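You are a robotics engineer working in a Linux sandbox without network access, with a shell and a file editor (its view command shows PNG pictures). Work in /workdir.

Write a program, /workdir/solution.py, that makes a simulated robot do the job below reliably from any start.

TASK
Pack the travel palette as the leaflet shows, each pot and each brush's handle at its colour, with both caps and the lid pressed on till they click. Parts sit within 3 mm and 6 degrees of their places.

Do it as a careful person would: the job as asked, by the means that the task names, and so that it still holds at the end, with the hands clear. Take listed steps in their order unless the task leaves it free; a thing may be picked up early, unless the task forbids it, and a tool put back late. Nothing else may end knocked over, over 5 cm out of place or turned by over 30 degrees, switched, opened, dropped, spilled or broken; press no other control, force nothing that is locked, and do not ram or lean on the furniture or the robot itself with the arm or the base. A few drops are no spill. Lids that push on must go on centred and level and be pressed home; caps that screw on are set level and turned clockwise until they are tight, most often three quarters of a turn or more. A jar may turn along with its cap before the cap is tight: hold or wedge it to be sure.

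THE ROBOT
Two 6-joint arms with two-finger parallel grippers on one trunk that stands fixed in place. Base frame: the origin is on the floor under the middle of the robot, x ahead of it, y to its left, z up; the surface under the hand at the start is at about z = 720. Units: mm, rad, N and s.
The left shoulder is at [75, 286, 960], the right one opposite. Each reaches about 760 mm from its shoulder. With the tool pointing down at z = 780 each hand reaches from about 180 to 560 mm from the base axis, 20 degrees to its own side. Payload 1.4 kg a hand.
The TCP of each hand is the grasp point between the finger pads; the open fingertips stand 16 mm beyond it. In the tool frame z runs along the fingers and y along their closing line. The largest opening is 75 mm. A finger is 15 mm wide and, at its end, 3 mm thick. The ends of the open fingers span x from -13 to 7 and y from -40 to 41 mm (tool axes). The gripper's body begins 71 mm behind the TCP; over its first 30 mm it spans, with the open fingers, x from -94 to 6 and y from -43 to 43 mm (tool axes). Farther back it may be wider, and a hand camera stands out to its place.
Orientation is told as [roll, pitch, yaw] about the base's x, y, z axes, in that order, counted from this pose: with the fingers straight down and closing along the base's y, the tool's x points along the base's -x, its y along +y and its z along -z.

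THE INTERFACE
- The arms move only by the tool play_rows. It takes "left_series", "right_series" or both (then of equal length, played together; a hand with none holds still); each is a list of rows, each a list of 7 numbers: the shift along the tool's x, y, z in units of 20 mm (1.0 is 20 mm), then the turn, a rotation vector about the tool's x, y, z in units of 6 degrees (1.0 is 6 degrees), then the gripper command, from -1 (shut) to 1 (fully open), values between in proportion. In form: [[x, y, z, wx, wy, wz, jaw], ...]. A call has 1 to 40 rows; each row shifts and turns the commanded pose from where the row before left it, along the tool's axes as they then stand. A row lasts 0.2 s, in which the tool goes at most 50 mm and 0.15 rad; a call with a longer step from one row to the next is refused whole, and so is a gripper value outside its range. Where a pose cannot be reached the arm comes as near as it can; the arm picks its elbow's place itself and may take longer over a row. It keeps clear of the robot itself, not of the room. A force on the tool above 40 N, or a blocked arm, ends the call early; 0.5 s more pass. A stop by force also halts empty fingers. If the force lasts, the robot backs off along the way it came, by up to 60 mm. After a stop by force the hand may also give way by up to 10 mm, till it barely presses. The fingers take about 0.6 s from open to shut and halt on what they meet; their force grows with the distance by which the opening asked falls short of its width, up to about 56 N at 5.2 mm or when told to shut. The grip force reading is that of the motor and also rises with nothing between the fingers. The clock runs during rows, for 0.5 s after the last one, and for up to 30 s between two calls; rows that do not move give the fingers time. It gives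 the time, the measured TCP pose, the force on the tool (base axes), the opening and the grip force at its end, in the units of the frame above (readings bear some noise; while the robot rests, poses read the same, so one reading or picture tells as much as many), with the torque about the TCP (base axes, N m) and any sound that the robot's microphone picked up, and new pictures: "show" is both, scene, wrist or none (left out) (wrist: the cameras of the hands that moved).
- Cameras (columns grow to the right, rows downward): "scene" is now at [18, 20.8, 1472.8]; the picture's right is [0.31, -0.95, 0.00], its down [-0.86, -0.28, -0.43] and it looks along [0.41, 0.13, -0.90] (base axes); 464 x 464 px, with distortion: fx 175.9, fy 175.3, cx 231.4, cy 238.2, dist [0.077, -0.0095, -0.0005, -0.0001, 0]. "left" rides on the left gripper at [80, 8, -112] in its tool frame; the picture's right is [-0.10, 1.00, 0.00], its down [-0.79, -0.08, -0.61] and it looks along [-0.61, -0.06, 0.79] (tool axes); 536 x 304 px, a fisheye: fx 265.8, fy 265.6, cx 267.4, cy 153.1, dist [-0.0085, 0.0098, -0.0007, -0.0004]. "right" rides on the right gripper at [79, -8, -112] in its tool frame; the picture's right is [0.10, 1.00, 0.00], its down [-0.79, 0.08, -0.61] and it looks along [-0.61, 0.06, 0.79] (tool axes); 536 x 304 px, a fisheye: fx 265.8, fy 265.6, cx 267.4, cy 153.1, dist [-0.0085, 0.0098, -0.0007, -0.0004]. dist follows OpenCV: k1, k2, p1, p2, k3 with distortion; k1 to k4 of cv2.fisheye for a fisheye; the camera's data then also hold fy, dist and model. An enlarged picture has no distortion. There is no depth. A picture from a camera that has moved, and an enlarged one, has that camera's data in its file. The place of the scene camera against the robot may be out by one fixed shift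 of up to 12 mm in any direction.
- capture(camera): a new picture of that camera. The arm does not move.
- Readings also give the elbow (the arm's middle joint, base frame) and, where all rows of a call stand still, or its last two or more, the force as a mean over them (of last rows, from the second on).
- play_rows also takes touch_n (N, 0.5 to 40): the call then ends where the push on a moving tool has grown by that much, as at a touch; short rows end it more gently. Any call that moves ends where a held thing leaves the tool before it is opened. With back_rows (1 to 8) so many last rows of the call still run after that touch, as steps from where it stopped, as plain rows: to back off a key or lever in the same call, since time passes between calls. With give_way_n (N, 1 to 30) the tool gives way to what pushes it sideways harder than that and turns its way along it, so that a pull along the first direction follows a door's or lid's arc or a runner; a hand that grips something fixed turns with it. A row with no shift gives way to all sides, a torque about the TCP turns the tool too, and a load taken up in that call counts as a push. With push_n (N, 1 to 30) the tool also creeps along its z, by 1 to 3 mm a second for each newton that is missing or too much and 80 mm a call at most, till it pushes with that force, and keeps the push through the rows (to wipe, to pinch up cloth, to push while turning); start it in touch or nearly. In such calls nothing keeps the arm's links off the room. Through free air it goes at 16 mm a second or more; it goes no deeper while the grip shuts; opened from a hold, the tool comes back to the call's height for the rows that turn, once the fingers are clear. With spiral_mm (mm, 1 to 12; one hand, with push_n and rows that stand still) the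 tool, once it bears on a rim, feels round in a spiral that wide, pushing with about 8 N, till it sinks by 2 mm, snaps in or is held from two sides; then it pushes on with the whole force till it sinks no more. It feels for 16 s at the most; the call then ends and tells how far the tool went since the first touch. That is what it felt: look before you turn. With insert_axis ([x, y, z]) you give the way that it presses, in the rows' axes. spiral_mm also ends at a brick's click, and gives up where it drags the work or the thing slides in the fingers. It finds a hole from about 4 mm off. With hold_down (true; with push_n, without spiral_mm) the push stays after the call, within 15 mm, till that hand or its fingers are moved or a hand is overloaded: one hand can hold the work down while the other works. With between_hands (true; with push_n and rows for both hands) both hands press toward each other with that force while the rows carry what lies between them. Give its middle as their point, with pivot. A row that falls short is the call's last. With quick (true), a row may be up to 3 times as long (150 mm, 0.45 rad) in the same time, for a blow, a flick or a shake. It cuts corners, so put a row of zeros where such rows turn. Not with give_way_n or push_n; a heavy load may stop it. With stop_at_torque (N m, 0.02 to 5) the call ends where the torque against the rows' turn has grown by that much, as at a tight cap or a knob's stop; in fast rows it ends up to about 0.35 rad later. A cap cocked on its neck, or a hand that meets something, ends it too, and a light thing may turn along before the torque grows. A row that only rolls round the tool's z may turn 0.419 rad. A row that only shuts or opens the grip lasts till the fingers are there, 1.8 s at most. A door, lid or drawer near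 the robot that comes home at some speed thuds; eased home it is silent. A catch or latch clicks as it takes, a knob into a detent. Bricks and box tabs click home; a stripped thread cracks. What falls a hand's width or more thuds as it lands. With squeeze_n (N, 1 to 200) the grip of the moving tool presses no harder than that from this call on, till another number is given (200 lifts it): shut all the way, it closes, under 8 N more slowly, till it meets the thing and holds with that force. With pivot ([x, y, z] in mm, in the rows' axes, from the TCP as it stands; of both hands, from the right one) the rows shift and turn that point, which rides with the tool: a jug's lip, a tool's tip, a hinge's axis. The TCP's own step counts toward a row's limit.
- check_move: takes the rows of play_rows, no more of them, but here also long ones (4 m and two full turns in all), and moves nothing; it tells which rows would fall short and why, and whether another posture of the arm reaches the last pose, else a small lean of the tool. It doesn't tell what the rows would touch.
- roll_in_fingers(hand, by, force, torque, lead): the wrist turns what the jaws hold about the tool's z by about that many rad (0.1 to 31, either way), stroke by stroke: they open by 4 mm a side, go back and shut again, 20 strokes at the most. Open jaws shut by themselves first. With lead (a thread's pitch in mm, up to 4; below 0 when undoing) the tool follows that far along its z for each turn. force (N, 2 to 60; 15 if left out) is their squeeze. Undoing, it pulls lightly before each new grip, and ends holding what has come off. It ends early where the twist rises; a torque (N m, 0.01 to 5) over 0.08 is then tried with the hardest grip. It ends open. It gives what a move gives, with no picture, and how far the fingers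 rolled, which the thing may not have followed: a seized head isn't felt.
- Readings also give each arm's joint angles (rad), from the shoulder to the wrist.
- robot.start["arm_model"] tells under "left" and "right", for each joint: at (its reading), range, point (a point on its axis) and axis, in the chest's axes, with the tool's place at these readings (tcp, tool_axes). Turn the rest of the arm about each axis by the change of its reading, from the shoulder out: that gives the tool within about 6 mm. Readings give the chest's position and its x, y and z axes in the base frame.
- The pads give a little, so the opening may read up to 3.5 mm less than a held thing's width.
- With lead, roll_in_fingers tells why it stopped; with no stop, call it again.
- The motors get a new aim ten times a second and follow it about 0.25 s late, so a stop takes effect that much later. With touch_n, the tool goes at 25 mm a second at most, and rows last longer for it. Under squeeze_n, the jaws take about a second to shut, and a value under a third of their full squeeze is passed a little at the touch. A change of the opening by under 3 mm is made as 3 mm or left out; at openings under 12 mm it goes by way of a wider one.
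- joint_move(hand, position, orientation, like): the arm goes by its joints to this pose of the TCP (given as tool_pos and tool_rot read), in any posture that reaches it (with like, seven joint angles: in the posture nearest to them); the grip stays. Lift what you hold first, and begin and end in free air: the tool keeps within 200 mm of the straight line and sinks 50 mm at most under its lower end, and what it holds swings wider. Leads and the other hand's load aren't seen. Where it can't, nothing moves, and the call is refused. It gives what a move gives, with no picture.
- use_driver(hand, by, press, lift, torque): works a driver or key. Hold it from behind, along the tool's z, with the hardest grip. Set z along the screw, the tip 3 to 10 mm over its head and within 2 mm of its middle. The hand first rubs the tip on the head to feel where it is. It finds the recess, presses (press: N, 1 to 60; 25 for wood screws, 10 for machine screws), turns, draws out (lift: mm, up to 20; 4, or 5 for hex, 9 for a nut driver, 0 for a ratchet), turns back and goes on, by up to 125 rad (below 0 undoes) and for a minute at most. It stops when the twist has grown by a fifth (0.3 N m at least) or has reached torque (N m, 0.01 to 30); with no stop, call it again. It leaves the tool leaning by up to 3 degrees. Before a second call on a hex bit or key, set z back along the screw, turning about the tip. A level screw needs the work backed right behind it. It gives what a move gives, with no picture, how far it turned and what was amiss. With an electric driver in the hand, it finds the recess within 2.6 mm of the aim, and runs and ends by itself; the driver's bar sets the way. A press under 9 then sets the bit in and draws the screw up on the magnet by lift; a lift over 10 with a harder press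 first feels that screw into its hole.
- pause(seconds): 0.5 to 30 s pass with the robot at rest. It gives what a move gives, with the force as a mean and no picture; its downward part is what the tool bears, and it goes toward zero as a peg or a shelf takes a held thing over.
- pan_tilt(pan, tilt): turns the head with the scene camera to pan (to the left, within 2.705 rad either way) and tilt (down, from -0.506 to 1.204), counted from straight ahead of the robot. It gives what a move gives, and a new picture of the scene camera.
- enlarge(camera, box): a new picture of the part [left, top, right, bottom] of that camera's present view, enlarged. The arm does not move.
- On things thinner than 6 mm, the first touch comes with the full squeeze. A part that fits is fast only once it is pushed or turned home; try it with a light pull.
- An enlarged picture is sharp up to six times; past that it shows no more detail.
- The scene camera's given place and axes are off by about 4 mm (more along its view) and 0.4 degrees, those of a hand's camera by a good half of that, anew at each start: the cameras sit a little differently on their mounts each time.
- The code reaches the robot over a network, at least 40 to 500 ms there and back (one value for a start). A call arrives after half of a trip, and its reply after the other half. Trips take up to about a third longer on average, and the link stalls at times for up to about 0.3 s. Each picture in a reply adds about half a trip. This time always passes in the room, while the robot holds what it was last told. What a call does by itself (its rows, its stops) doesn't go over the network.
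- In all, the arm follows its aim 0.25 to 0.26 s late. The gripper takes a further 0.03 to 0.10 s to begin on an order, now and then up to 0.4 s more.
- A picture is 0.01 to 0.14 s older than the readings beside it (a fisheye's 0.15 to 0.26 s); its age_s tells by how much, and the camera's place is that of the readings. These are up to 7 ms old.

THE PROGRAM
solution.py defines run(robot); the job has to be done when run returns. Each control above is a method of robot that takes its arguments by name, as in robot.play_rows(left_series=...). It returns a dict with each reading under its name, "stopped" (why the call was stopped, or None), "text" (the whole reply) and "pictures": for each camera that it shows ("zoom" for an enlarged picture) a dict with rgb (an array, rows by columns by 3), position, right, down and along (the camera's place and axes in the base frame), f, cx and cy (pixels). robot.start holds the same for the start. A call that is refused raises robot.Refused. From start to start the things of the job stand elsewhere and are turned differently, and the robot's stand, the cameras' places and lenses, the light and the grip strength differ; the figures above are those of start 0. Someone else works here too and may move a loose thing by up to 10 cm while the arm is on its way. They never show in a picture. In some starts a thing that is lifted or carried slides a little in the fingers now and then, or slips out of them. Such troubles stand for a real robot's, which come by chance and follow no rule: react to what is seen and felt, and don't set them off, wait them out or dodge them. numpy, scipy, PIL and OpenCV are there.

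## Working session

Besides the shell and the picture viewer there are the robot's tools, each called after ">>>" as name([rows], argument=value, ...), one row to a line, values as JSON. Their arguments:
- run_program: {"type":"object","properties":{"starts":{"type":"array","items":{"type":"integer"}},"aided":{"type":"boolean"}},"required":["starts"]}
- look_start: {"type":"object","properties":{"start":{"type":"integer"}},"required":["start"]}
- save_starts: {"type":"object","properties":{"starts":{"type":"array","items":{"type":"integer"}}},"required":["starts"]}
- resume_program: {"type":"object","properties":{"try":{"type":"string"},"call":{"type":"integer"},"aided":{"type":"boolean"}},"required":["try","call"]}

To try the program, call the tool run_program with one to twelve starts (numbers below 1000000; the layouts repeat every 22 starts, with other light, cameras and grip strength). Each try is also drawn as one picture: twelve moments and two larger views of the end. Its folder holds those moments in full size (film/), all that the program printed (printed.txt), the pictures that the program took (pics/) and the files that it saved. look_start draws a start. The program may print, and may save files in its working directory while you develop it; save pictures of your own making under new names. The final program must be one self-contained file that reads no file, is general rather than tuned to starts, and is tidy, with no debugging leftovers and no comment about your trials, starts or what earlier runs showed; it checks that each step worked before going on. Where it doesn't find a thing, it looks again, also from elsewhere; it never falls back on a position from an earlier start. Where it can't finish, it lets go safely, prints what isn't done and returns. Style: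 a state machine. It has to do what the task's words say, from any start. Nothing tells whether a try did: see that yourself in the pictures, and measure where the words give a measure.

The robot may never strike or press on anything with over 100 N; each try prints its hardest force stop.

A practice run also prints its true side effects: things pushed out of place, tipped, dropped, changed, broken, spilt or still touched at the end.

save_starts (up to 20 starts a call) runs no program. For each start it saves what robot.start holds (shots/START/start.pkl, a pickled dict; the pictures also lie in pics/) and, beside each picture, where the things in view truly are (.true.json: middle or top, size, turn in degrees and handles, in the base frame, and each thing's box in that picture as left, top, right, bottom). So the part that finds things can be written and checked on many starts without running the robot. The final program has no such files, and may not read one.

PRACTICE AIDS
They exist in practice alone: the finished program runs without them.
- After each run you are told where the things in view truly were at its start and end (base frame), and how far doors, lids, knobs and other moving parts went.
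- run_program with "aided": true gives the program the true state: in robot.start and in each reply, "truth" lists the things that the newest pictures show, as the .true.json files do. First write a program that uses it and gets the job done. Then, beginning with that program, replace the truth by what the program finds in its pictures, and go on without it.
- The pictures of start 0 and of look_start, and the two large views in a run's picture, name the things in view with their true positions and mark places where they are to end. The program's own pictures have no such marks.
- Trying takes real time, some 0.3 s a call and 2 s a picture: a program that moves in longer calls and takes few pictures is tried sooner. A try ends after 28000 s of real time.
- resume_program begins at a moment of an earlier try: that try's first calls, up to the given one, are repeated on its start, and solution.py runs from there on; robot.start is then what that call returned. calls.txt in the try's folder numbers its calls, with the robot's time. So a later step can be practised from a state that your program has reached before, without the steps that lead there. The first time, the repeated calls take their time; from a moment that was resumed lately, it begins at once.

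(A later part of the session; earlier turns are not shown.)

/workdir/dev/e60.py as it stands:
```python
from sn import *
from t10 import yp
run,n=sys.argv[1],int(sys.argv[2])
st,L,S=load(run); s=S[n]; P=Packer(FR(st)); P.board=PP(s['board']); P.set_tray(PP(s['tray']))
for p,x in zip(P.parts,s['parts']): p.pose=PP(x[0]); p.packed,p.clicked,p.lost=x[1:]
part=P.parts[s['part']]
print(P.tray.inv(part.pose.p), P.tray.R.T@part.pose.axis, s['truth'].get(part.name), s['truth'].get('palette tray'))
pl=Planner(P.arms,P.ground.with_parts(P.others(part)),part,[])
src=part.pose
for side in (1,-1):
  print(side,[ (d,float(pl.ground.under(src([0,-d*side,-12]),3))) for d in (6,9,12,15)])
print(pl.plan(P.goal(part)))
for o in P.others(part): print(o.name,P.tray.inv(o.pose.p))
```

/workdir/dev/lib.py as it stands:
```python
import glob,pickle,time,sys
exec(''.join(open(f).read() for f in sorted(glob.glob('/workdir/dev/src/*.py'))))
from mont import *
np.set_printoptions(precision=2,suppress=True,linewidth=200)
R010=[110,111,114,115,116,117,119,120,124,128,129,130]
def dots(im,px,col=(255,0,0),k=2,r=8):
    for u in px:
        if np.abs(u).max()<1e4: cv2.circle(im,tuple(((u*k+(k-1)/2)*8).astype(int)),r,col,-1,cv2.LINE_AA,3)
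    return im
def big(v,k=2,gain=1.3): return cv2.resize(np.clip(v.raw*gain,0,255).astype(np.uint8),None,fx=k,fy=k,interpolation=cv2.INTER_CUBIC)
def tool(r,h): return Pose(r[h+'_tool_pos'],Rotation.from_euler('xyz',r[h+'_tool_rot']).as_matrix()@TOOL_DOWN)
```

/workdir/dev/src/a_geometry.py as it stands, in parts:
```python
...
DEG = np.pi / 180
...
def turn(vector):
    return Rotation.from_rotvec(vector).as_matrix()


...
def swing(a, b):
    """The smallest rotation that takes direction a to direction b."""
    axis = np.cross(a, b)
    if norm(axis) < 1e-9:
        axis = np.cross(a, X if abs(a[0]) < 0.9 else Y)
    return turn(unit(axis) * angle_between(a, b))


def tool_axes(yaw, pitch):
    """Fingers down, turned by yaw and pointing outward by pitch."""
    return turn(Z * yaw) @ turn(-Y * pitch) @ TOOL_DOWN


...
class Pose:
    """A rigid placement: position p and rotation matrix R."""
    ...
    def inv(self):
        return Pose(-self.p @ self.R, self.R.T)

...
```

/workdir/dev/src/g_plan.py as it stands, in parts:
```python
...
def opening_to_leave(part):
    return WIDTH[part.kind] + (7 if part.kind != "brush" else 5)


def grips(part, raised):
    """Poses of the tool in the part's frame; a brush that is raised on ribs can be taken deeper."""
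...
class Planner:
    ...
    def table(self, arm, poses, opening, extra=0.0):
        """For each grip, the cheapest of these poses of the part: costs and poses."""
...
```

View /workdir/runs/027_start711/film.png

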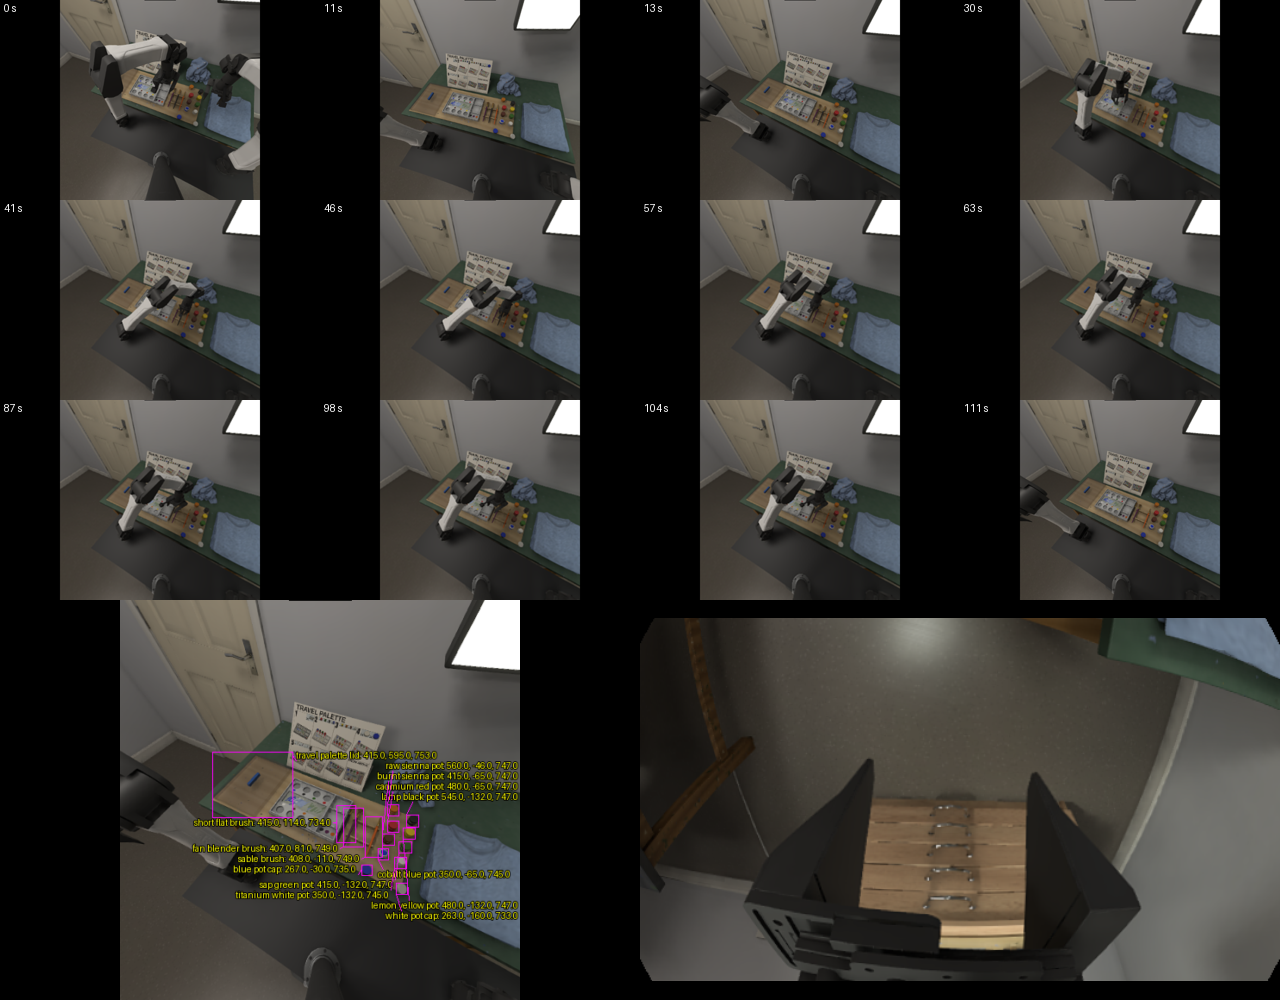

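```bash
cd /workdir/dev; cat src/e_ground.py; sed -n 1,60p src/f_arm.py
```

```text
# ---------------------------------------------------------------- heights

class Ground:
    """A map of heights in the world, on a millimetre grid in the board's frame."""
    LOW, SIZE = np.array([-330, -660]), (760, 1320)

    def __init__(self, board, heights):
        self.board, self.heights, self.grown = board, heights, {}

    @classmethod
    def bare(cls, board, tray):
        """The table, the board, the shirts, the leaflet, the brush rests and the empty tray."""
        ground = cls(board, np.full(cls.SIZE, TABLE_Z, np.float32))
        ground.fill(board, *centred(BOARD_HALF), 0)
        ground.fill(board, *SHIRTS)
        for x in range(*LEAFLET[:2]):
            ground.fill(board, x, x + 1, *LEAFLET[2:], TABLE_Z - BOARD_Z + (x - LEAFLET[0]) * LEAFLET_SLOPE)
        for x in REST_X:
            ground.fill(board, x - RIB_HALF, x + RIB_HALF, *REST_Y, RIB_TOP + 1)
            for y in REST_SLOTS:
                ground.fill(board, x - RIB_HALF, x + RIB_HALF, y - 6, y + 6, NOTCH + 1)
        ground.fill(tray, -LIP_INNER[0], LIP_INNER[0], DIVIDER[0], LIP_INNER[1], DECK)
        ground.fill(tray, -LIP_INNER[0], LIP_INNER[0], -LIP_INNER[1], DIVIDER[0], BAY_FLOOR)
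        ground.fill(tray, *MIXING, MIXING_FLOOR)
        for well in WELLS.values():
            ground.draw(ground.heights, tray(circle(well, 19, around(32))[0]), BOARD_Z + WELL_FLOOR)
        for box in sorted(TRAY_WALLS, key=lambda box: box[5]):
            ground.fill(tray, *box[:4], box[5])
        return ground

    def cells(self, points):
        index = np.round(self.board.inv(points)[..., :2] - self.LOW).astype(int)
        return np.clip(index[..., 0], 0, self.SIZE[0] - 1), np.clip(index[..., 1], 0, self.SIZE[1] - 1)

    def draw(self, heights, points, z):
        return cv2.fillConvexPoly(heights, cv2.convexHull(np.int32(np.c_[self.cells(points)][:, ::-1])), float(z))

    def fill(self, frame, x0, x1, y0, y1, z):
        self.draw(self.heights, frame(corners_of((x0, x1, y0, y1, 0, 0))), BOARD_Z + z)

    def with_parts(self, parts):
        heights = self.heights.copy()
        for part in parts:
            for points in map(part.pose, part.shape.solids):
                np.maximum(heights, self.draw(np.zeros_like(heights), points, points[:, 2].max()), out=heights)
        return Ground(self.board, heights)

    def under(self, points, margin=0):
        """The greatest height within a margin of each point."""
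        if margin not in self.grown:
            disc = cv2.getStructuringElement(cv2.MORPH_ELLIPSE, (2 * margin + 1,) * 2)
            self.grown[margin] = cv2.dilate(self.heights, disc)
        return self.grown[margin][self.cells(points)]

    def screened(self, shape, rest):
        """A function that gives those edges of a resting body which the ground doesn't hide."""
        rest = rest.shifted(Z * max(self.under(rest.p) - rest(shape.hull)[:, 2].min(), 0))

        def edges_at(pose, eye):
            points, tangents = shape.edges(pose, eye)
            rays = rest(pose.inv(points))[:, None] + np.outer(np.arange(4, 26, 3), unit(eye - pose.p))
            seen = (rays[..., 2] > self.under(rays) - 1.5).all(1)
            return points[seen], tangents[seen]
        return edges_at

    def uneven(self, point):
        return bool(np.ptp(self.under(circle(point, 24, around(48))[0])) > 4)

    def stances(self, part, point, doubt):
        """The usual ways in which a pot or cap stands, leans or lies near a point."""
        if part.kind == "pot":
            return [Pose(point, R) for R in (*tipped([90], 16), FLIP)]
        ways = tipped((16, 22, 28), 16)
        skin = part.shape.skin @ ways.transpose(0, 2, 1)
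        places = np.vstack([circle(point, reach, around(8))[0] for reach in (0, doubt / 2, doubt)])
        heights = (self.under(places[:, None, None] + skin) - skin[..., 2]).max(2)
        return [Pose(point, R) for R in ways[np.unique(heights.argmin(1))]]

    def seat_levels(self, part, places, R):
        """For a level part at each of these places, the heights at which it may rest."""
        if part.kind == "lid":
            floors = np.percentile(self.under(places[:, None] + part.shape.skin @ R.T), [50, 90], axis=1).T
        else:
            floors = self.under(places[:, None] + circle(0 * Z, 5, around(6))[0])
        return floors + (LID_DROP if part.kind == "lid" else -(part.shape.hull @ R[2]).min())

    def seated(self, part, pose):
        """The nearest pose in which a part rests level on the ground, or None if it seems to hover."""
        pose = squared(pose)
        rise = min(self.seat_levels(part, pose.p[None], pose.R)[0] - pose.p[2], key=abs)
        return pose.shifted(Z * rise) if abs(rise) < 14 else None

    def laid(self, pose):
        """How a brush comes to lie over a line: on the two highest supports, one on each side of its middle."""
        along, reach = unit(pose.axis * [1, 1, 0]), np.arange(1, BRUSH_HALF - 3)
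        across = np.cross(Z, along)
        middles = pose.p + np.outer([-3, 0, 3], across)[:, None]
        ahead, behind = (self.under(middles + side * np.outer(reach, along)).min(0) for side in (1, -1))
        slopes = (ahead - behind[:, None]) / (reach + reach[:, None])
        heights = ahead - slopes * reach + BRUSH_RADIUS
        axis = unit(along + Z * slopes.flat[heights.argmax()])
        return Pose([*pose.p[:2], heights.max()], np.c_[np.cross(across, axis), across, axis])

    def rested(self, part, pose, eye):
        """Slides a part along the line of sight to where it rests on the ground."""
        if part.kind == "brush":
            levels = np.arange(TABLE_Z, BOARD_Z + 50, 2)
            places = eye + np.outer((levels - eye[2]) / (pose.p[2] - eye[2]), pose.p - eye)
            poses = [self.laid(Pose(place, pose.R)) for place in places]
            heights = np.array([laid.p[2] for laid in poses])
            laid = poses[np.argmin(np.abs(heights - levels) + 0.1 * np.abs(heights - pose.p[2]))]
            return Pose(eye + (pose.p - eye) * (laid.p[2] - eye[2]) / (pose.p[2] - eye[2]), laid.R)
        skin = part.shape.skin @ pose.R.T
        skin = skin[skin[:, 2] < skin[:, 2].min() + 16] * (1 if part.slim or leaning(pose) else [0.8, 0.8, 1])
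        levels = np.arange(TABLE_Z, BOARD_Z + 45) - (np.vstack(part.shape.solids) @ pose.R[2]).min()
        places = eye + np.outer((levels - eye[2]) / (pose.p[2] - eye[2]), pose.p - eye)
        points = places[:, None] + skin
        clear = (points[..., 2] > self.under(points) - 0.6).all(1)
        level = clear & (np.abs(self.seat_levels(part, places, pose.R) - levels[:, None]) < 0.7).any(1)
        if level.any() and not leaning(pose):
            return Pose(places[level][np.abs(levels[level] - pose.p[2]).argmin()], pose.R)
        return Pose(places[np.argmax(clear)], pose.R)


# ---------------------------------------------------------------- the arms

class Trouble(Exception):
    """A step didn't go as planned."""


# A finger in the tool's frame, from its tip back: z, far side x, thickness. Its near side is straight.
FINGER = np.array([(16, -5, 2.2), (12, -8, 2.6), (8, -11.9, 3.3), (4, -15.5, 4.0), (0, -18.7, 4.75),
                   (-6, -22.5, 5.8), (-12, -26.5, 6.8), (-25, -45, 12.15), (-40, -70, 18.6),
                   (-54, -94, 24.1), (-66, -94, 27)])
FINGER_NEAR, FULL_OPENING = 5.8, 75.0
GRIPPER_BODY = (-94, 7, -62, 62, -100, -60)
# Links' masses (kg) for the gravity term of the error model: upper arm, forearm, wrist, roll, gripper.
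MASSES = (1.4, 1.0, 0.45, 0.4, 0.7)
# The joints' stiffness (N mm / rad), and by how much each trails its command for friction.
STIFFNESS = np.array([80e3, 80e3, 80e3, 10e3, 10e3, 10e3])
FRICTION = np.array([1.2, 5.5, 1.5, 2.2, 1.8, 1.5]) * 1e-3
# The shelf that the arms stand on, and balls (x, y, z, radius) about the hand that must keep off it;
# the last three lie on the camera's line of sight.
SHELF = np.array([-100, 163, -435, 435, 829, 855])
HAND_BALLS = np.array([(0, 0, 0, 38), (80, 8, -112, 20), (80, -8, -112, 20), (-40, 0, -130, 50), (0, 0, -170, 50)]
                      + [(x, y, -85, 34) for x in (0, -60) for y in (45, -45)]
                      + [(x, 0, 44 - 2 * x, -6.5) for x in (50, 60, 70)])
CLEARANCE = 22.0
# Parts of a hand camera's picture that show the fingers and what lies under the camera.
CLOSE, WIDE = (124, 0, 412, 180), (80, 0, 456, 180)


def finger_slices(opening, side):
    return np.array([[(x, side * (opening / 2 + y), z) for x in (far, FINGER_NEAR) for y in (0, thick)]
                     for z, far, thick in FINGER])


def finger_outline(opening):
    """The fingers' edges as their own camera sees them against the background."""
    edges = []
    for side in (1, -1):
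        slices = finger_slices(opening, side)
        edges += [segment(a, b, 3) for a, b in zip(slices[1:9, 3], slices[2:10, 3])]
        edges += [segment(a, b, 3) for a, b in zip(slices[2:6, 0], slices[3:7, 0])]
    points, tangents = joined(edges)
    return lambda pose, eye: (pose(points), tangents @ pose.R.T)


def apply(matrices, vectors):
    return np.einsum("...ij,...j->...i", matrices, vectors)


def skew(v):
    return np.cross(np.eye(3), v[..., None, :])


class Linkage:
    """An arm's nominal kinematics, for many postures at once."""
    JOINTS = [0, 1, 3, 4, 5, 6]

    def __init__(self, start, hand):
        model, chest = start["arm_model"][hand], np.array(start["chest position"])
        self.at, self.limits, points, axes = (np.array(model[key])[self.JOINTS] for key in ("at", "range", "point", "axis"))
        self.points, self.axes = points + chest, unit(axes)
```

```bash
cd /workdir/dev; sed -n 61,380p src/f_arm.py
```

```text
        u, _, v = np.linalg.svd(np.array(model["tool_axes"]).T)
        self.tool = Pose(np.array(model["tcp"]) + chest, u @ v)

    def chain(self, q):
        """The tool's positions and rotations, and the joints' points and axes."""
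        R, shift, points, axes = np.tile(np.eye(3), (len(q), 1, 1)), np.zeros((len(q), 3)), [], []
        for point, axis, angle in zip(self.points, self.axes, (q - self.at).T):
            points.append(R @ point + shift)
            axes.append(R @ axis)
            cross, angle = skew(axis), angle[:, None, None]
            R = R @ (np.eye(3) + np.sin(angle) * cross + (1 - np.cos(angle)) * (cross @ cross))
            shift = points[-1] - R @ point
        return R @ self.tool.p + shift, R @ self.tool.R, np.stack(points, 1), np.stack(axes, 1)

    def pose(self, q):
        p, R, _, _ = self.chain(q[None])
        return Pose(p[0], R[0])

    def shelf_room(self, q):
        p, R, _, _ = self.chain(q)
        centres = p[:, None] + HAND_BALLS[:, :3] @ R.transpose(0, 2, 1)
        outside = np.maximum(SHELF[0::2] - centres, centres - SHELF[1::2]).clip(0)
        return (norm(outside, axis=2) - HAND_BALLS[:, 3]).min(1)

    def slack(self, q):
        """How far each posture is from a joint's end, a stretched elbow or a shoulder that leans back."""
        return np.c_[q - self.limits[:, 0], self.limits[:, 1] - q, q[:, 2] - 0.33, q[:, 1] + 0.33].min(1)

    @staticmethod
    def jacobian(p, points, axes):
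        return np.concatenate([np.cross(axes, p[:, None] - points), axes], 2).transpose(0, 2, 1)

    def first_guess(self, p, R):
        def heading(v):
            return np.arctan2(v[..., 1], v[..., 0])
        q = np.tile([0, 0.7, 1.3, 1.3, self.at[4], 0], (len(p), 1))
        swung = heading(p - 200 * R[:, :, 2] - self.points[0]) - heading(self.points[3] - self.points[0])
        q[:, 0] = self.at[0] + swung * np.sign(self.axes[0, 2])
        rolled = heading(R[:, :, 1]) - heading(self.tool.R[:, 1]) - swung
        q[:, 5] = self.at[5] + rolled * np.sign(self.axes[5, 2])
        q[:, [0, 5]] = (q[:, [0, 5]] + np.pi) % (2 * np.pi) - np.pi
        return q

    def solve(self, p, R, q=None, rounds=12):
        """Joint angles for tool poses, and by how much they miss."""
        q = self.first_guess(p, R) if q is None else q
        weight = np.r_[1, 1, 1, 200, 200, 200]
        for _ in range(rounds):
            reached, rotation, points, axes = self.chain(q)
            miss = np.c_[p - reached, turn_of(R @ rotation.transpose(0, 2, 1))] * weight
            if np.abs(miss).max() < 0.02:
                break
            J = self.jacobian(reached, points, axes) * weight[:, None]
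            Jt = J.transpose(0, 2, 1)
            step = np.linalg.solve(Jt @ J + 30 * np.eye(6), Jt @ miss[..., None])[..., 0]
            q = np.clip(q + step / np.maximum(1, np.abs(step).max(1, keepdims=True) / 0.4), *self.limits.T)
        return q, norm(miss, axis=1)

    def error_terms(self, q, lash):
        """How the tool's true pose differs from its reading for one unit of each error of the arm."""
        p, R, points, axes = self.chain(q)
        J = self.jacobian(p, points, axes)
        centres = np.stack([points[:, 1:3].mean(1), points[:, 2:4].mean(1), points[:, 4], points[:, 5],
                            p - R @ [40, 0, 90]], 1)
        moments = np.cross(centres[:, None] - points[:, :, None], -9.81e-3 * Z) * np.triu(np.ones((6, 5)), -1)[..., None]
        load = np.einsum("njmk,m,njk->nj", moments, MASSES, axes)[:, None]
        rigid = np.zeros((len(q), 6, 14))
        rigid[:, :, :6] = np.eye(6)
        rigid[:, :3, 3:6] = -skew(p - points[:, 0])
        rigid[:, 3:, 6:9] = rigid[:, :3, 9:12] = R
        rigid[:, :3, 12:] = unit(np.diff(points[:, 1:4], axis=1)).transpose(0, 2, 1)
        ripples = [J * wave(2 * q[:, None]) for wave in (np.sin, np.cos)]
        return np.concatenate([J, J, J * load, J * np.tanh(load / 0.05), J * lash, *ripples, rigid], 2)


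# Deviations of those errors: passing ones, joint offsets, sag, play under load, play on reversal,
# ripple, the base's shift and tilt, the hand's turn and shift on the wrist, and the links' lengths.
PASSING = np.array([0.0025, 0.002, 0.003, 0.003, 0.002, 0.005])
ERROR_SPREAD = np.r_[PASSING, [0.035] * 6, 0, 0.003, 0.006, 0.02, 0.02, 0, 0, 0, 0, 0.01, 0.003, 0,
                     0.003, 0.0015, 0.0015, 0.0015, 0.002, 0.005, [0.003] * 12,
                     [7] * 3, [0.008] * 3, [0.004] * 3, [1.5] * 3, 2, 2]


class Arm:
    """Moves one arm to true poses in the world, by way of a learnt model of its errors."""

    def __init__(self, robot, hand):
        self.robot, self.hand = robot, hand
        self.side = 1 if hand == "left" else -1
        self.links = Linkage(robot.start, hand)
        self.errors, self.doubt = np.zeros(len(ERROR_SPREAD)), np.diag(ERROR_SPREAD ** 2)
        self.q, self.lash = self.links.at, np.zeros(6)
        self.read(robot.start)
        self.wish, self.drag, self.command, self.jaw = self.q, np.zeros(6), self.reading, 1.0
        self.mount = self.given_mount = self.reading.inv @ camera_pose(robot.start["pictures"][hand])
        self.balance, self.calibrated = np.ones(3), False
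        self.least_opening, self.clicked, self.journeys = None, False, 1

    # ---- where the tool is

    def read(self, reply):
        self.opening, self.push = reply[self.hand + "_opening"], reply[self.hand + "_contact_force"][2]
        self.take_joints(np.array(reply[self.hand + "_joint angles"])[Linkage.JOINTS])

    def take_joints(self, q):
        keep = np.ones(len(self.errors))
        keep[:6] = np.exp(-(np.abs(q - self.q) + 0.3 * norm(q - self.q) + 0.002) / 0.15)
        self.errors = self.errors * keep
        self.doubt *= np.outer(keep, keep)
        self.doubt[:6, :6] += np.diag(PASSING ** 2 * (1 - keep[:6] ** 2))
        self.lash, self.q = self.lash_at(q), q
        self.reading, self.terms = self.links.pose(q), self.links.error_terms(q[None], self.lash)[0]

    def lash_at(self, q):
        return np.clip(self.lash + (q - self.q) / 0.006, -1, 1)

    @property
    def tool(self):
        return self.reading.nudged(self.terms @ self.errors)

    @property
    def camera(self):
        return self.tool @ self.mount

    def learn(self, seen, true, information, leeway):
        """Updates the error model: a thing was seen at one pose and is, within a leeway, at another."""
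        weight = np.linalg.solve(np.eye(6) + information @ np.diag(np.square(leeway)), information)
        lever = np.eye(6)
        lever[:3, 3:] = -skew(seen.p - self.tool.p)
        H, in_hand, before = lever @ self.terms, self.tool.inv @ seen, self.errors
        gain = self.doubt @ H.T @ np.linalg.solve(np.eye(6) + weight @ H @ self.doubt @ H.T, weight)
        for _ in range(3):
            self.errors = before + gain @ ((true - self.tool @ in_hand) + H @ (self.errors - before))
        self.doubt = self.doubt - gain @ H @ self.doubt
        self.doubt = (self.doubt + self.doubt.T) / 2

    def lasting_errors(self, q):
        return self.links.error_terms(q, np.zeros(6))[:, :, 6:] @ self.errors[6:]

    def postures(self, p, R):
        """Joint angles that truly bring the tool to these poses, and whether the arm can take them."""
        q, _ = self.links.solve(p, R, rounds=7)
        error = self.lasting_errors(q)
        q, miss = self.links.solve(p - error[:, :3], turn(-error[:, 3:]) @ R, q, rounds=7)
        return q, (miss < 1) & (self.links.slack(q) > 0.03) & (self.links.shelf_room(q) > 6)

    def posture_near(self, pose):
        """Joint angles for a pose or, if need be, for one that is farther in or out or more upright."""
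        outward = unit((pose.p - self.links.points[0]) * [1, 1, 0])
        righting = turn_of(swing(pose.axis, 0.2 * outward - Z))
        changes = itertools.product(range(-120, 121, 5), (0, 0.1, 0.25, 0.5, 1))
        shifts, shares = np.array(sorted(changes, key=lambda change: abs(change[0]) + 150 * change[1])).T
        q, possible = self.postures(pose.p + np.outer(shifts, outward), turn(np.outer(shares, righting)) @ pose.R)
        if not possible.any():
            raise Trouble("the %s arm can't get there" % self.hand)
        return q[possible.argmax()]

    def joints_for(self, pose):
        """What the joints will read when the tool is truly at a pose nearby."""
        q = self.q
        for _ in range(4):
            errors = self.errors.copy()
            errors[:6] *= np.exp(-np.abs(q - self.q) / 0.15)
            reading = pose.nudged(-self.links.error_terms(q[None], self.lash_at(q))[0] @ errors)
            q = (q + 3 * self.links.solve(reading.p[None], reading.R[None], q[None])[0][0]) / 4
        return q

    # ---- moving

    def play(self, wishes, **options):
        """Plays one row for each set of joint angles, leading each joint by its friction."""
        rows, before = [], (self.wish, self.drag, self.command)
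        for wish in wishes:
            self.drag = np.clip(self.drag + (wish - self.wish) / 0.0015, -1, 1)
            command = self.links.pose(wish + self.drag * FRICTION)
            step, self.wish, self.command = self.command.inv @ command, wish, command
            rows.append([float(v) for v in (*step.p / 20, *turn_of(step.R) / (6 * DEG), self.jaw)])
        try:
            reply = self.robot.play_rows(**{self.hand + "_series": rows}, **options)
        except self.robot.Refused as refusal:
            self.wish, self.drag, self.command = before
            raise Trouble("a move of the %s arm was refused: %s" % (self.hand, refusal))
        self.read(reply)
        self.clicked |= any(word in str(reply.get("heard")) for word in ("snap", "click"))
        fault = reply["stopped"] or next((line for line in reply["text"].splitlines() if "out of reach" in line), None)
        if fault:
            self.drag, self.journeys = np.zeros(6), 0
            self.reckon(1)
        if self.least_opening and self.opening < self.least_opening:
            self.least_opening = None
            raise Trouble("the part slipped out of the %s hand" % self.hand)
        if fault:
            raise Trouble("the %s arm was held up: %s" % (self.hand, fault))

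    def follow(self, *legs):
        """Commands legs (joint angles, mm a row) that are straight in the joints, with a rest after each."""
        wishes, last = [], self.wish
        for wish, pace in legs:
            wish = np.clip(wish, self.links.limits[:, 0] + 0.02, self.links.limits[:, 1] - 0.02)
            p, R, _, _ = self.links.chain(np.linspace(last, wish, 9))
            turns = norm(turn_of(R[1:] @ R[:-1].transpose(0, 2, 1)), axis=1)
            count = max(8 * norm(np.diff(p, axis=0), axis=1).max() / pace, 8 * turns.max() / 0.11,
                        np.abs(wish - last).max() / 0.13)
            wishes += [*np.linspace(last, wish, int(count) + 2)[1:], wish]
            last = wish
        for first in range(0, len(wishes), 40):
            self.play(wishes[first:first + 40])

    def travel(self, pose, ground, load=np.zeros((0, 3)), height=0.0):
        """Rises over all that is in the way, goes across and comes down at a pose; load is in the tool's frame."""
        start, points = self.tool, np.vstack([self.outline(FULL_OPENING), load])
        for _ in range(10):
            ends = [self.posture_near(end.shifted(Z * max(height - end.p[2], 0))) for end in (start, pose)]
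            q = np.linspace(*ends, 50)
            (p, R, _, _), error = self.links.chain(q), self.lasting_errors(q)
            p, R = p + error[:, :3], turn(error[:, 3:]) @ R
            swept = p[:, None] + points @ R.transpose(0, 2, 1)
            lack = (ground.under(swept, 15) - swept[..., 2]).max(1) + CLEARANCE
            lack = np.maximum(lack, 15 * (self.links.shelf_room(q) < 5))
            if lack.max() < 1:
                break
            height = max(height, p[lack.argmax(), 2]) + lack.max() + 1
        else:
            raise Trouble("the %s arm has no free way" % self.hand)
        legs = [(ends[1], 35)] + [(self.posture_near(pose), 18)] * bool(height > pose.p[2])
        if height > start.p[2]:
            legs[:0] = [(self.joints_for(start.shifted(Z * min(height - start.p[2], 20))), 12), (ends[0], 20)]
        self.follow(*legs)
        self.journeys += 1
        self.reckon(1 / self.journeys)

    def reckon(self, share):
        """Rows only add to the robot's command, so where that stands is averaged from where the arm comes to rest."""
        self.wish = self.wish + share * (self.q - self.wish)
        self.command = self.links.pose(self.wish + self.drag * FRICTION)

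    def step(self, pose, pace=6):
        """Goes to a true pose nearby, making up for what the joints have fallen short so far."""
        short = norm((self.links.pose(self.wish) - self.reading) * [1, 1, 1, 200, 200, 200])
        self.follow((self.joints_for(pose) + (self.wish - self.q) / max(short / 9, 1), pace))

    def settle(self, pose, tolerance, tries=3):
        for _ in range(tries):
            self.step(pose)
            miss = pose - self.tool
            if norm(miss[:2]) < tolerance and abs(miss[2]) < 2 and norm(miss[3:]) < 0.012 * tolerance:
                break

    def lower(self, height):
        """Lowers the tool straight down till it is at a height or bears on something; gives the gap that is left."""
        start, lead, free_push, sunk = self.tool, self.wish - self.q, max(self.push, 0), 0.0
        while self.tool.p[2] - height > 0.7:
            sunk += min(self.tool.p[2] - height, 3.5)
            self.follow((self.joints_for(start.shifted(-Z * sunk)) + lead, 4))
            if sunk - (start.p[2] - self.tool.p[2]) > 8 or self.push > free_push + 4.5:
                break
        return self.tool.p[2] - height

    def press(self):
        """Pushes straight down ever harder till something clicks; tells whether it did."""
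        for force in (10, 16, 22, 28, 33):
            if not self.clicked:
                p, _, points, axes = self.links.chain(self.q[None])
                self.follow((self.q - self.links.jacobian(p, points, axes)[0, 2] * force / STIFFNESS, 7))
        return self.clicked

    def relax(self):
        """Takes the push off the tool without moving it."""
        self.follow((self.q + np.clip(self.wish - self.q, -FRICTION, FRICTION), 15))

    def set_opening(self, opening, **options):
        self.jaw, self.least_opening = float(np.clip(2 * opening / FULL_OPENING - 1, -1, 1)), None
        self.play([self.wish] * 2, **options)

    # ---- seeing

    def look(self, box):
        """A view from the hand's camera, with the hand itself masked."""
        picture = self.robot.enlarge(camera=self.hand, box=list(box))["pictures"]["zoom"]
        reading = camera_pose(picture) @ self.given_mount.inv
        self.take_joints(self.links.solve(reading.p[None], reading.R[None], self.q[None])[0][0])
        view = View(picture, self.camera, self.balance)
        view.cover(view.free, self.tool(corners_of(GRIPPER_BODY)), 6)
        for side in (1, -1):
            slices = self.tool(finger_slices(self.opening, side))
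            for pair in zip(slices, slices[1:]):
                view.cover(view.free, np.vstack(pair), 5 if self.calibrated else 14)
        return view

    def find_fingers(self, view):
        """Corrects the camera's place on its mount by where the open fingers show in a view."""
        outline = finger_outline(self.opening)
        start = slide_edges(view, outline, self.tool, 20, view.whole)
        fit = fit_edges(view, outline, start, spread(3, 0.002), (6, 4, 2, 2), view.whole, self.tool)
        shift = self.tool.inv(fit.pose.p)
        if fit.support < 0.75 or norm(shift) > 16:
            return False
        self.mount = self.mount.shifted(-shift)
        view.pose = self.camera
        return True

    def outline(self, opening):
        """Points of the hand that may touch something, in the tool's frame."""
        points = []
        for side in (1, -1):
            slices = finger_slices(opening, side)
            share = np.linspace(0, len(slices) - 1, 17)
            points += [np.stack([np.interp(share, np.arange(len(slices)), slices[:, corner, k]) for k in range(3)], 1)
                       for corner in range(4)]
        points.append(joined(rectangle(*GRIPPER_BODY[:4], GRIPPER_BODY[5], 5))[0])
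        points.append(self.mount(corners_of((-17, 17, -17, 17, -24, 4))))
        return np.vstack(points)
```

```bash
cd /workdir/dev; export OMP_NUM_THREADS=1; grep -n "^REST\|REST_X" src/*.py | head; cat >> e60.py <<'E'
source, opening = part.pose, opening_to_leave(part)
for arm in P.arms:
  for offset in (4,5,6,7,8):
    side=-1
    thin_end = Pose([-1.5, side * offset, -80], turn(-Z * side * 10 * DEG) @ swing(X, Z))
    pl.grips = [thin_end @ Pose(R=tool_axes(yaw, pitch * DEG)) @ Pose(-Z * 14) for yaw in (0, np.pi) for pitch in range(-20, 21, 5)]
    print(arm.hand, offset, pl.table(arm,[source],opening)[0].min(), [pl.table(arm,[source @ Pose(Y * side * way)],opening)[0].min() for way in (16,10,6,4)], P.tray.inv((source@pl.grips[4])([0,0,16])))
E
python e60.py 027_start711 55 | tail -10
```

```text
src/c_tray.py:9:REST_X, REST_Y, REST_SLOTS = (-54.5, 27.4), (-303, -188), (-199.5, -246, -291.5)
src/e_ground.py:18:        for x in REST_X:
left 4 1.3622195620958548 [np.float64(1000.0), np.float64(1000.0), np.float64(3.8662811696420043), np.float64(1.463588210473135)] [ -79.5  -172.02    4.53]
left 5 1.3628963759498371 [np.float64(1000.0), np.float64(1000.0), np.float64(1000.0), np.float64(3.8295532994516104)] [ -79.5  -173.02    4.53]
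left 6 1.3635732601647643 [np.float64(1000.0), np.float64(1000.0), np.float64(1000.0), np.float64(3.8662811696420043)] [ -79.49 -174.02    4.53]
left 7 1.3642501980646742 [np.float64(1000.0), np.float64(1000.0), np.float64(1000.0), np.float64(1000.0)] [ -79.48 -175.02    4.53]
left 8 1.463588210473135 [np.float64(1000.0), np.float64(1000.0), np.float64(1000.0), np.float64(1000.0)] [ -79.48 -176.02    4.53]
right 4 1.4545295307213864 [np.float64(1000.0), np.float64(1000.0), np.float64(3.951019281606055), np.float64(1.5583695938827085)] [ -79.5  -172.02    4.53]
right 5 1.4539469874728623 [np.float64(1000.0), np.float64(1000.0), np.float64(1000.0), np.float64(3.907749631025944)] [ -79.5  -173.02    4.53]
right 6 1.453363442947409 [np.float64(1000.0), np.float64(1000.0), np.float64(1000.0), np.float64(3.951019281606055)] [ -79.49 -174.02    4.53]
right 7 1.4527788985833157 [np.float64(1000.0), np.float64(1000.0), np.float64(1000.0), np.float64(1000.0)] [ -79.48 -175.02    4.53]
right 8 1.5583695938827085 [np.float64(1000.0), np.float64(1000.0), np.float64(1000.0), np.float64(1000.0)] [ -79.48 -176.02    4.53]
```

```bash
cd /workdir/dev; export OMP_NUM_THREADS=1; head -30 ../runs/027_start715/debug.txt | cut -c1-150; python sn.py 027_start715 77 79 92 112 2>&1 | tail -5
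```

```text
  #6 TRAY [366.3 231.8 729. ]
#9 SURVEY tray [366.3 231.8 729. ] lost [] packed 0
#9 14s PLAN short flat brush left 0/0>0/0 final
#18 40s PLAN short flat brush left 0/0>0/0 final
  #20 track A0 s0.90 c0.36 [ 1.4 -3.6  0. ] z749.0 tilt90
  #23 track A0 s0.85 c0.43 [-0.6 -0.7 -0. ] z749.0 tilt90
  #25 lower from [0. 0.] to [ 1.  -1.  -0.2 -0.2 -0. ] gap 0.2 F -0.7
  #26 grasp open 9.9 [-0.8 -0.  -1.2  0.3 -0.1  0. ]
DROPPED short flat brush 0 0 [362.8  69.8 796.1]
Trouble in carry: dropped
#37 SURVEY tray [366.3 231.8 729. ] lost [] packed 0
  #39 track A1 s0.97 c0.25 [ 1.7 -0.8 -0. ] z734.0 tilt90
#39 SEEK short flat brush choose
#39 95s PLAN fan blender brush left 0/0>0/0 final
  #41 track A1 s0.84 c0.66 [ 1.5 -0.   0. ] z749.0 tilt90
  #44 track A1 s0.85 c0.60 [-0.2  0.1 -0. ] z749.0 tilt90
  #47 lower from [0. 0.] to [-0.2  0.2  0.  -0.  -0.1] gap 0.1 F 0.0
  #48 grasp open 10.1 [-0.3  0.  -1.3 -0.4 -0.1 -0. ]
DROPPED fan blender brush 0 0 [364.6  68.6 795.8]
Trouble in carry: dropped
#59 SURVEY tray [366.3 231.8 729. ] lost [] packed 0
  #61 track A1 s0.94 c0.53 [ 1.7 -2.2 -0. ] z734.0 tilt90
#61 SEEK fan blender brush choose
#62 159s PLAN short flat brush right 0/0>0/0 [366.8  33.1 734. ]
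#71 179s PLAN short flat brush right 0/0>0/0 [366.8  33.1 734. ]
  #73 track A1 s0.74 c0.32 [-0.1 -0.4  5.4] z739.4 tilt87
  #76 track A1 s0.82 c0.49 [-1.1  0.4 -5.4] z734.0 tilt90
  #79 track A1 s0.90 c0.46 [ 0.3 -0.4  0. ] z734.0 tilt90
  #88 lower from [0. 0.] to [-1.6 -1.5 -0.1  0.2 -0. ] gap 0.5 F 2.2
  #92 track A1 s0.82 c0.39 [0.1 2.3 6.2] z740.2 tilt86
              ~~~~~^^^^^^^
  File "/workdir/dev/sn.py", line 15, in state
    st,L,S=load(run); s=S[n]; fr=FR(st); P=Packer(fr); P.board=PP(s['board']); P.set_tray(PP(s['tray']))
                        ~^^^
KeyError: 77
```

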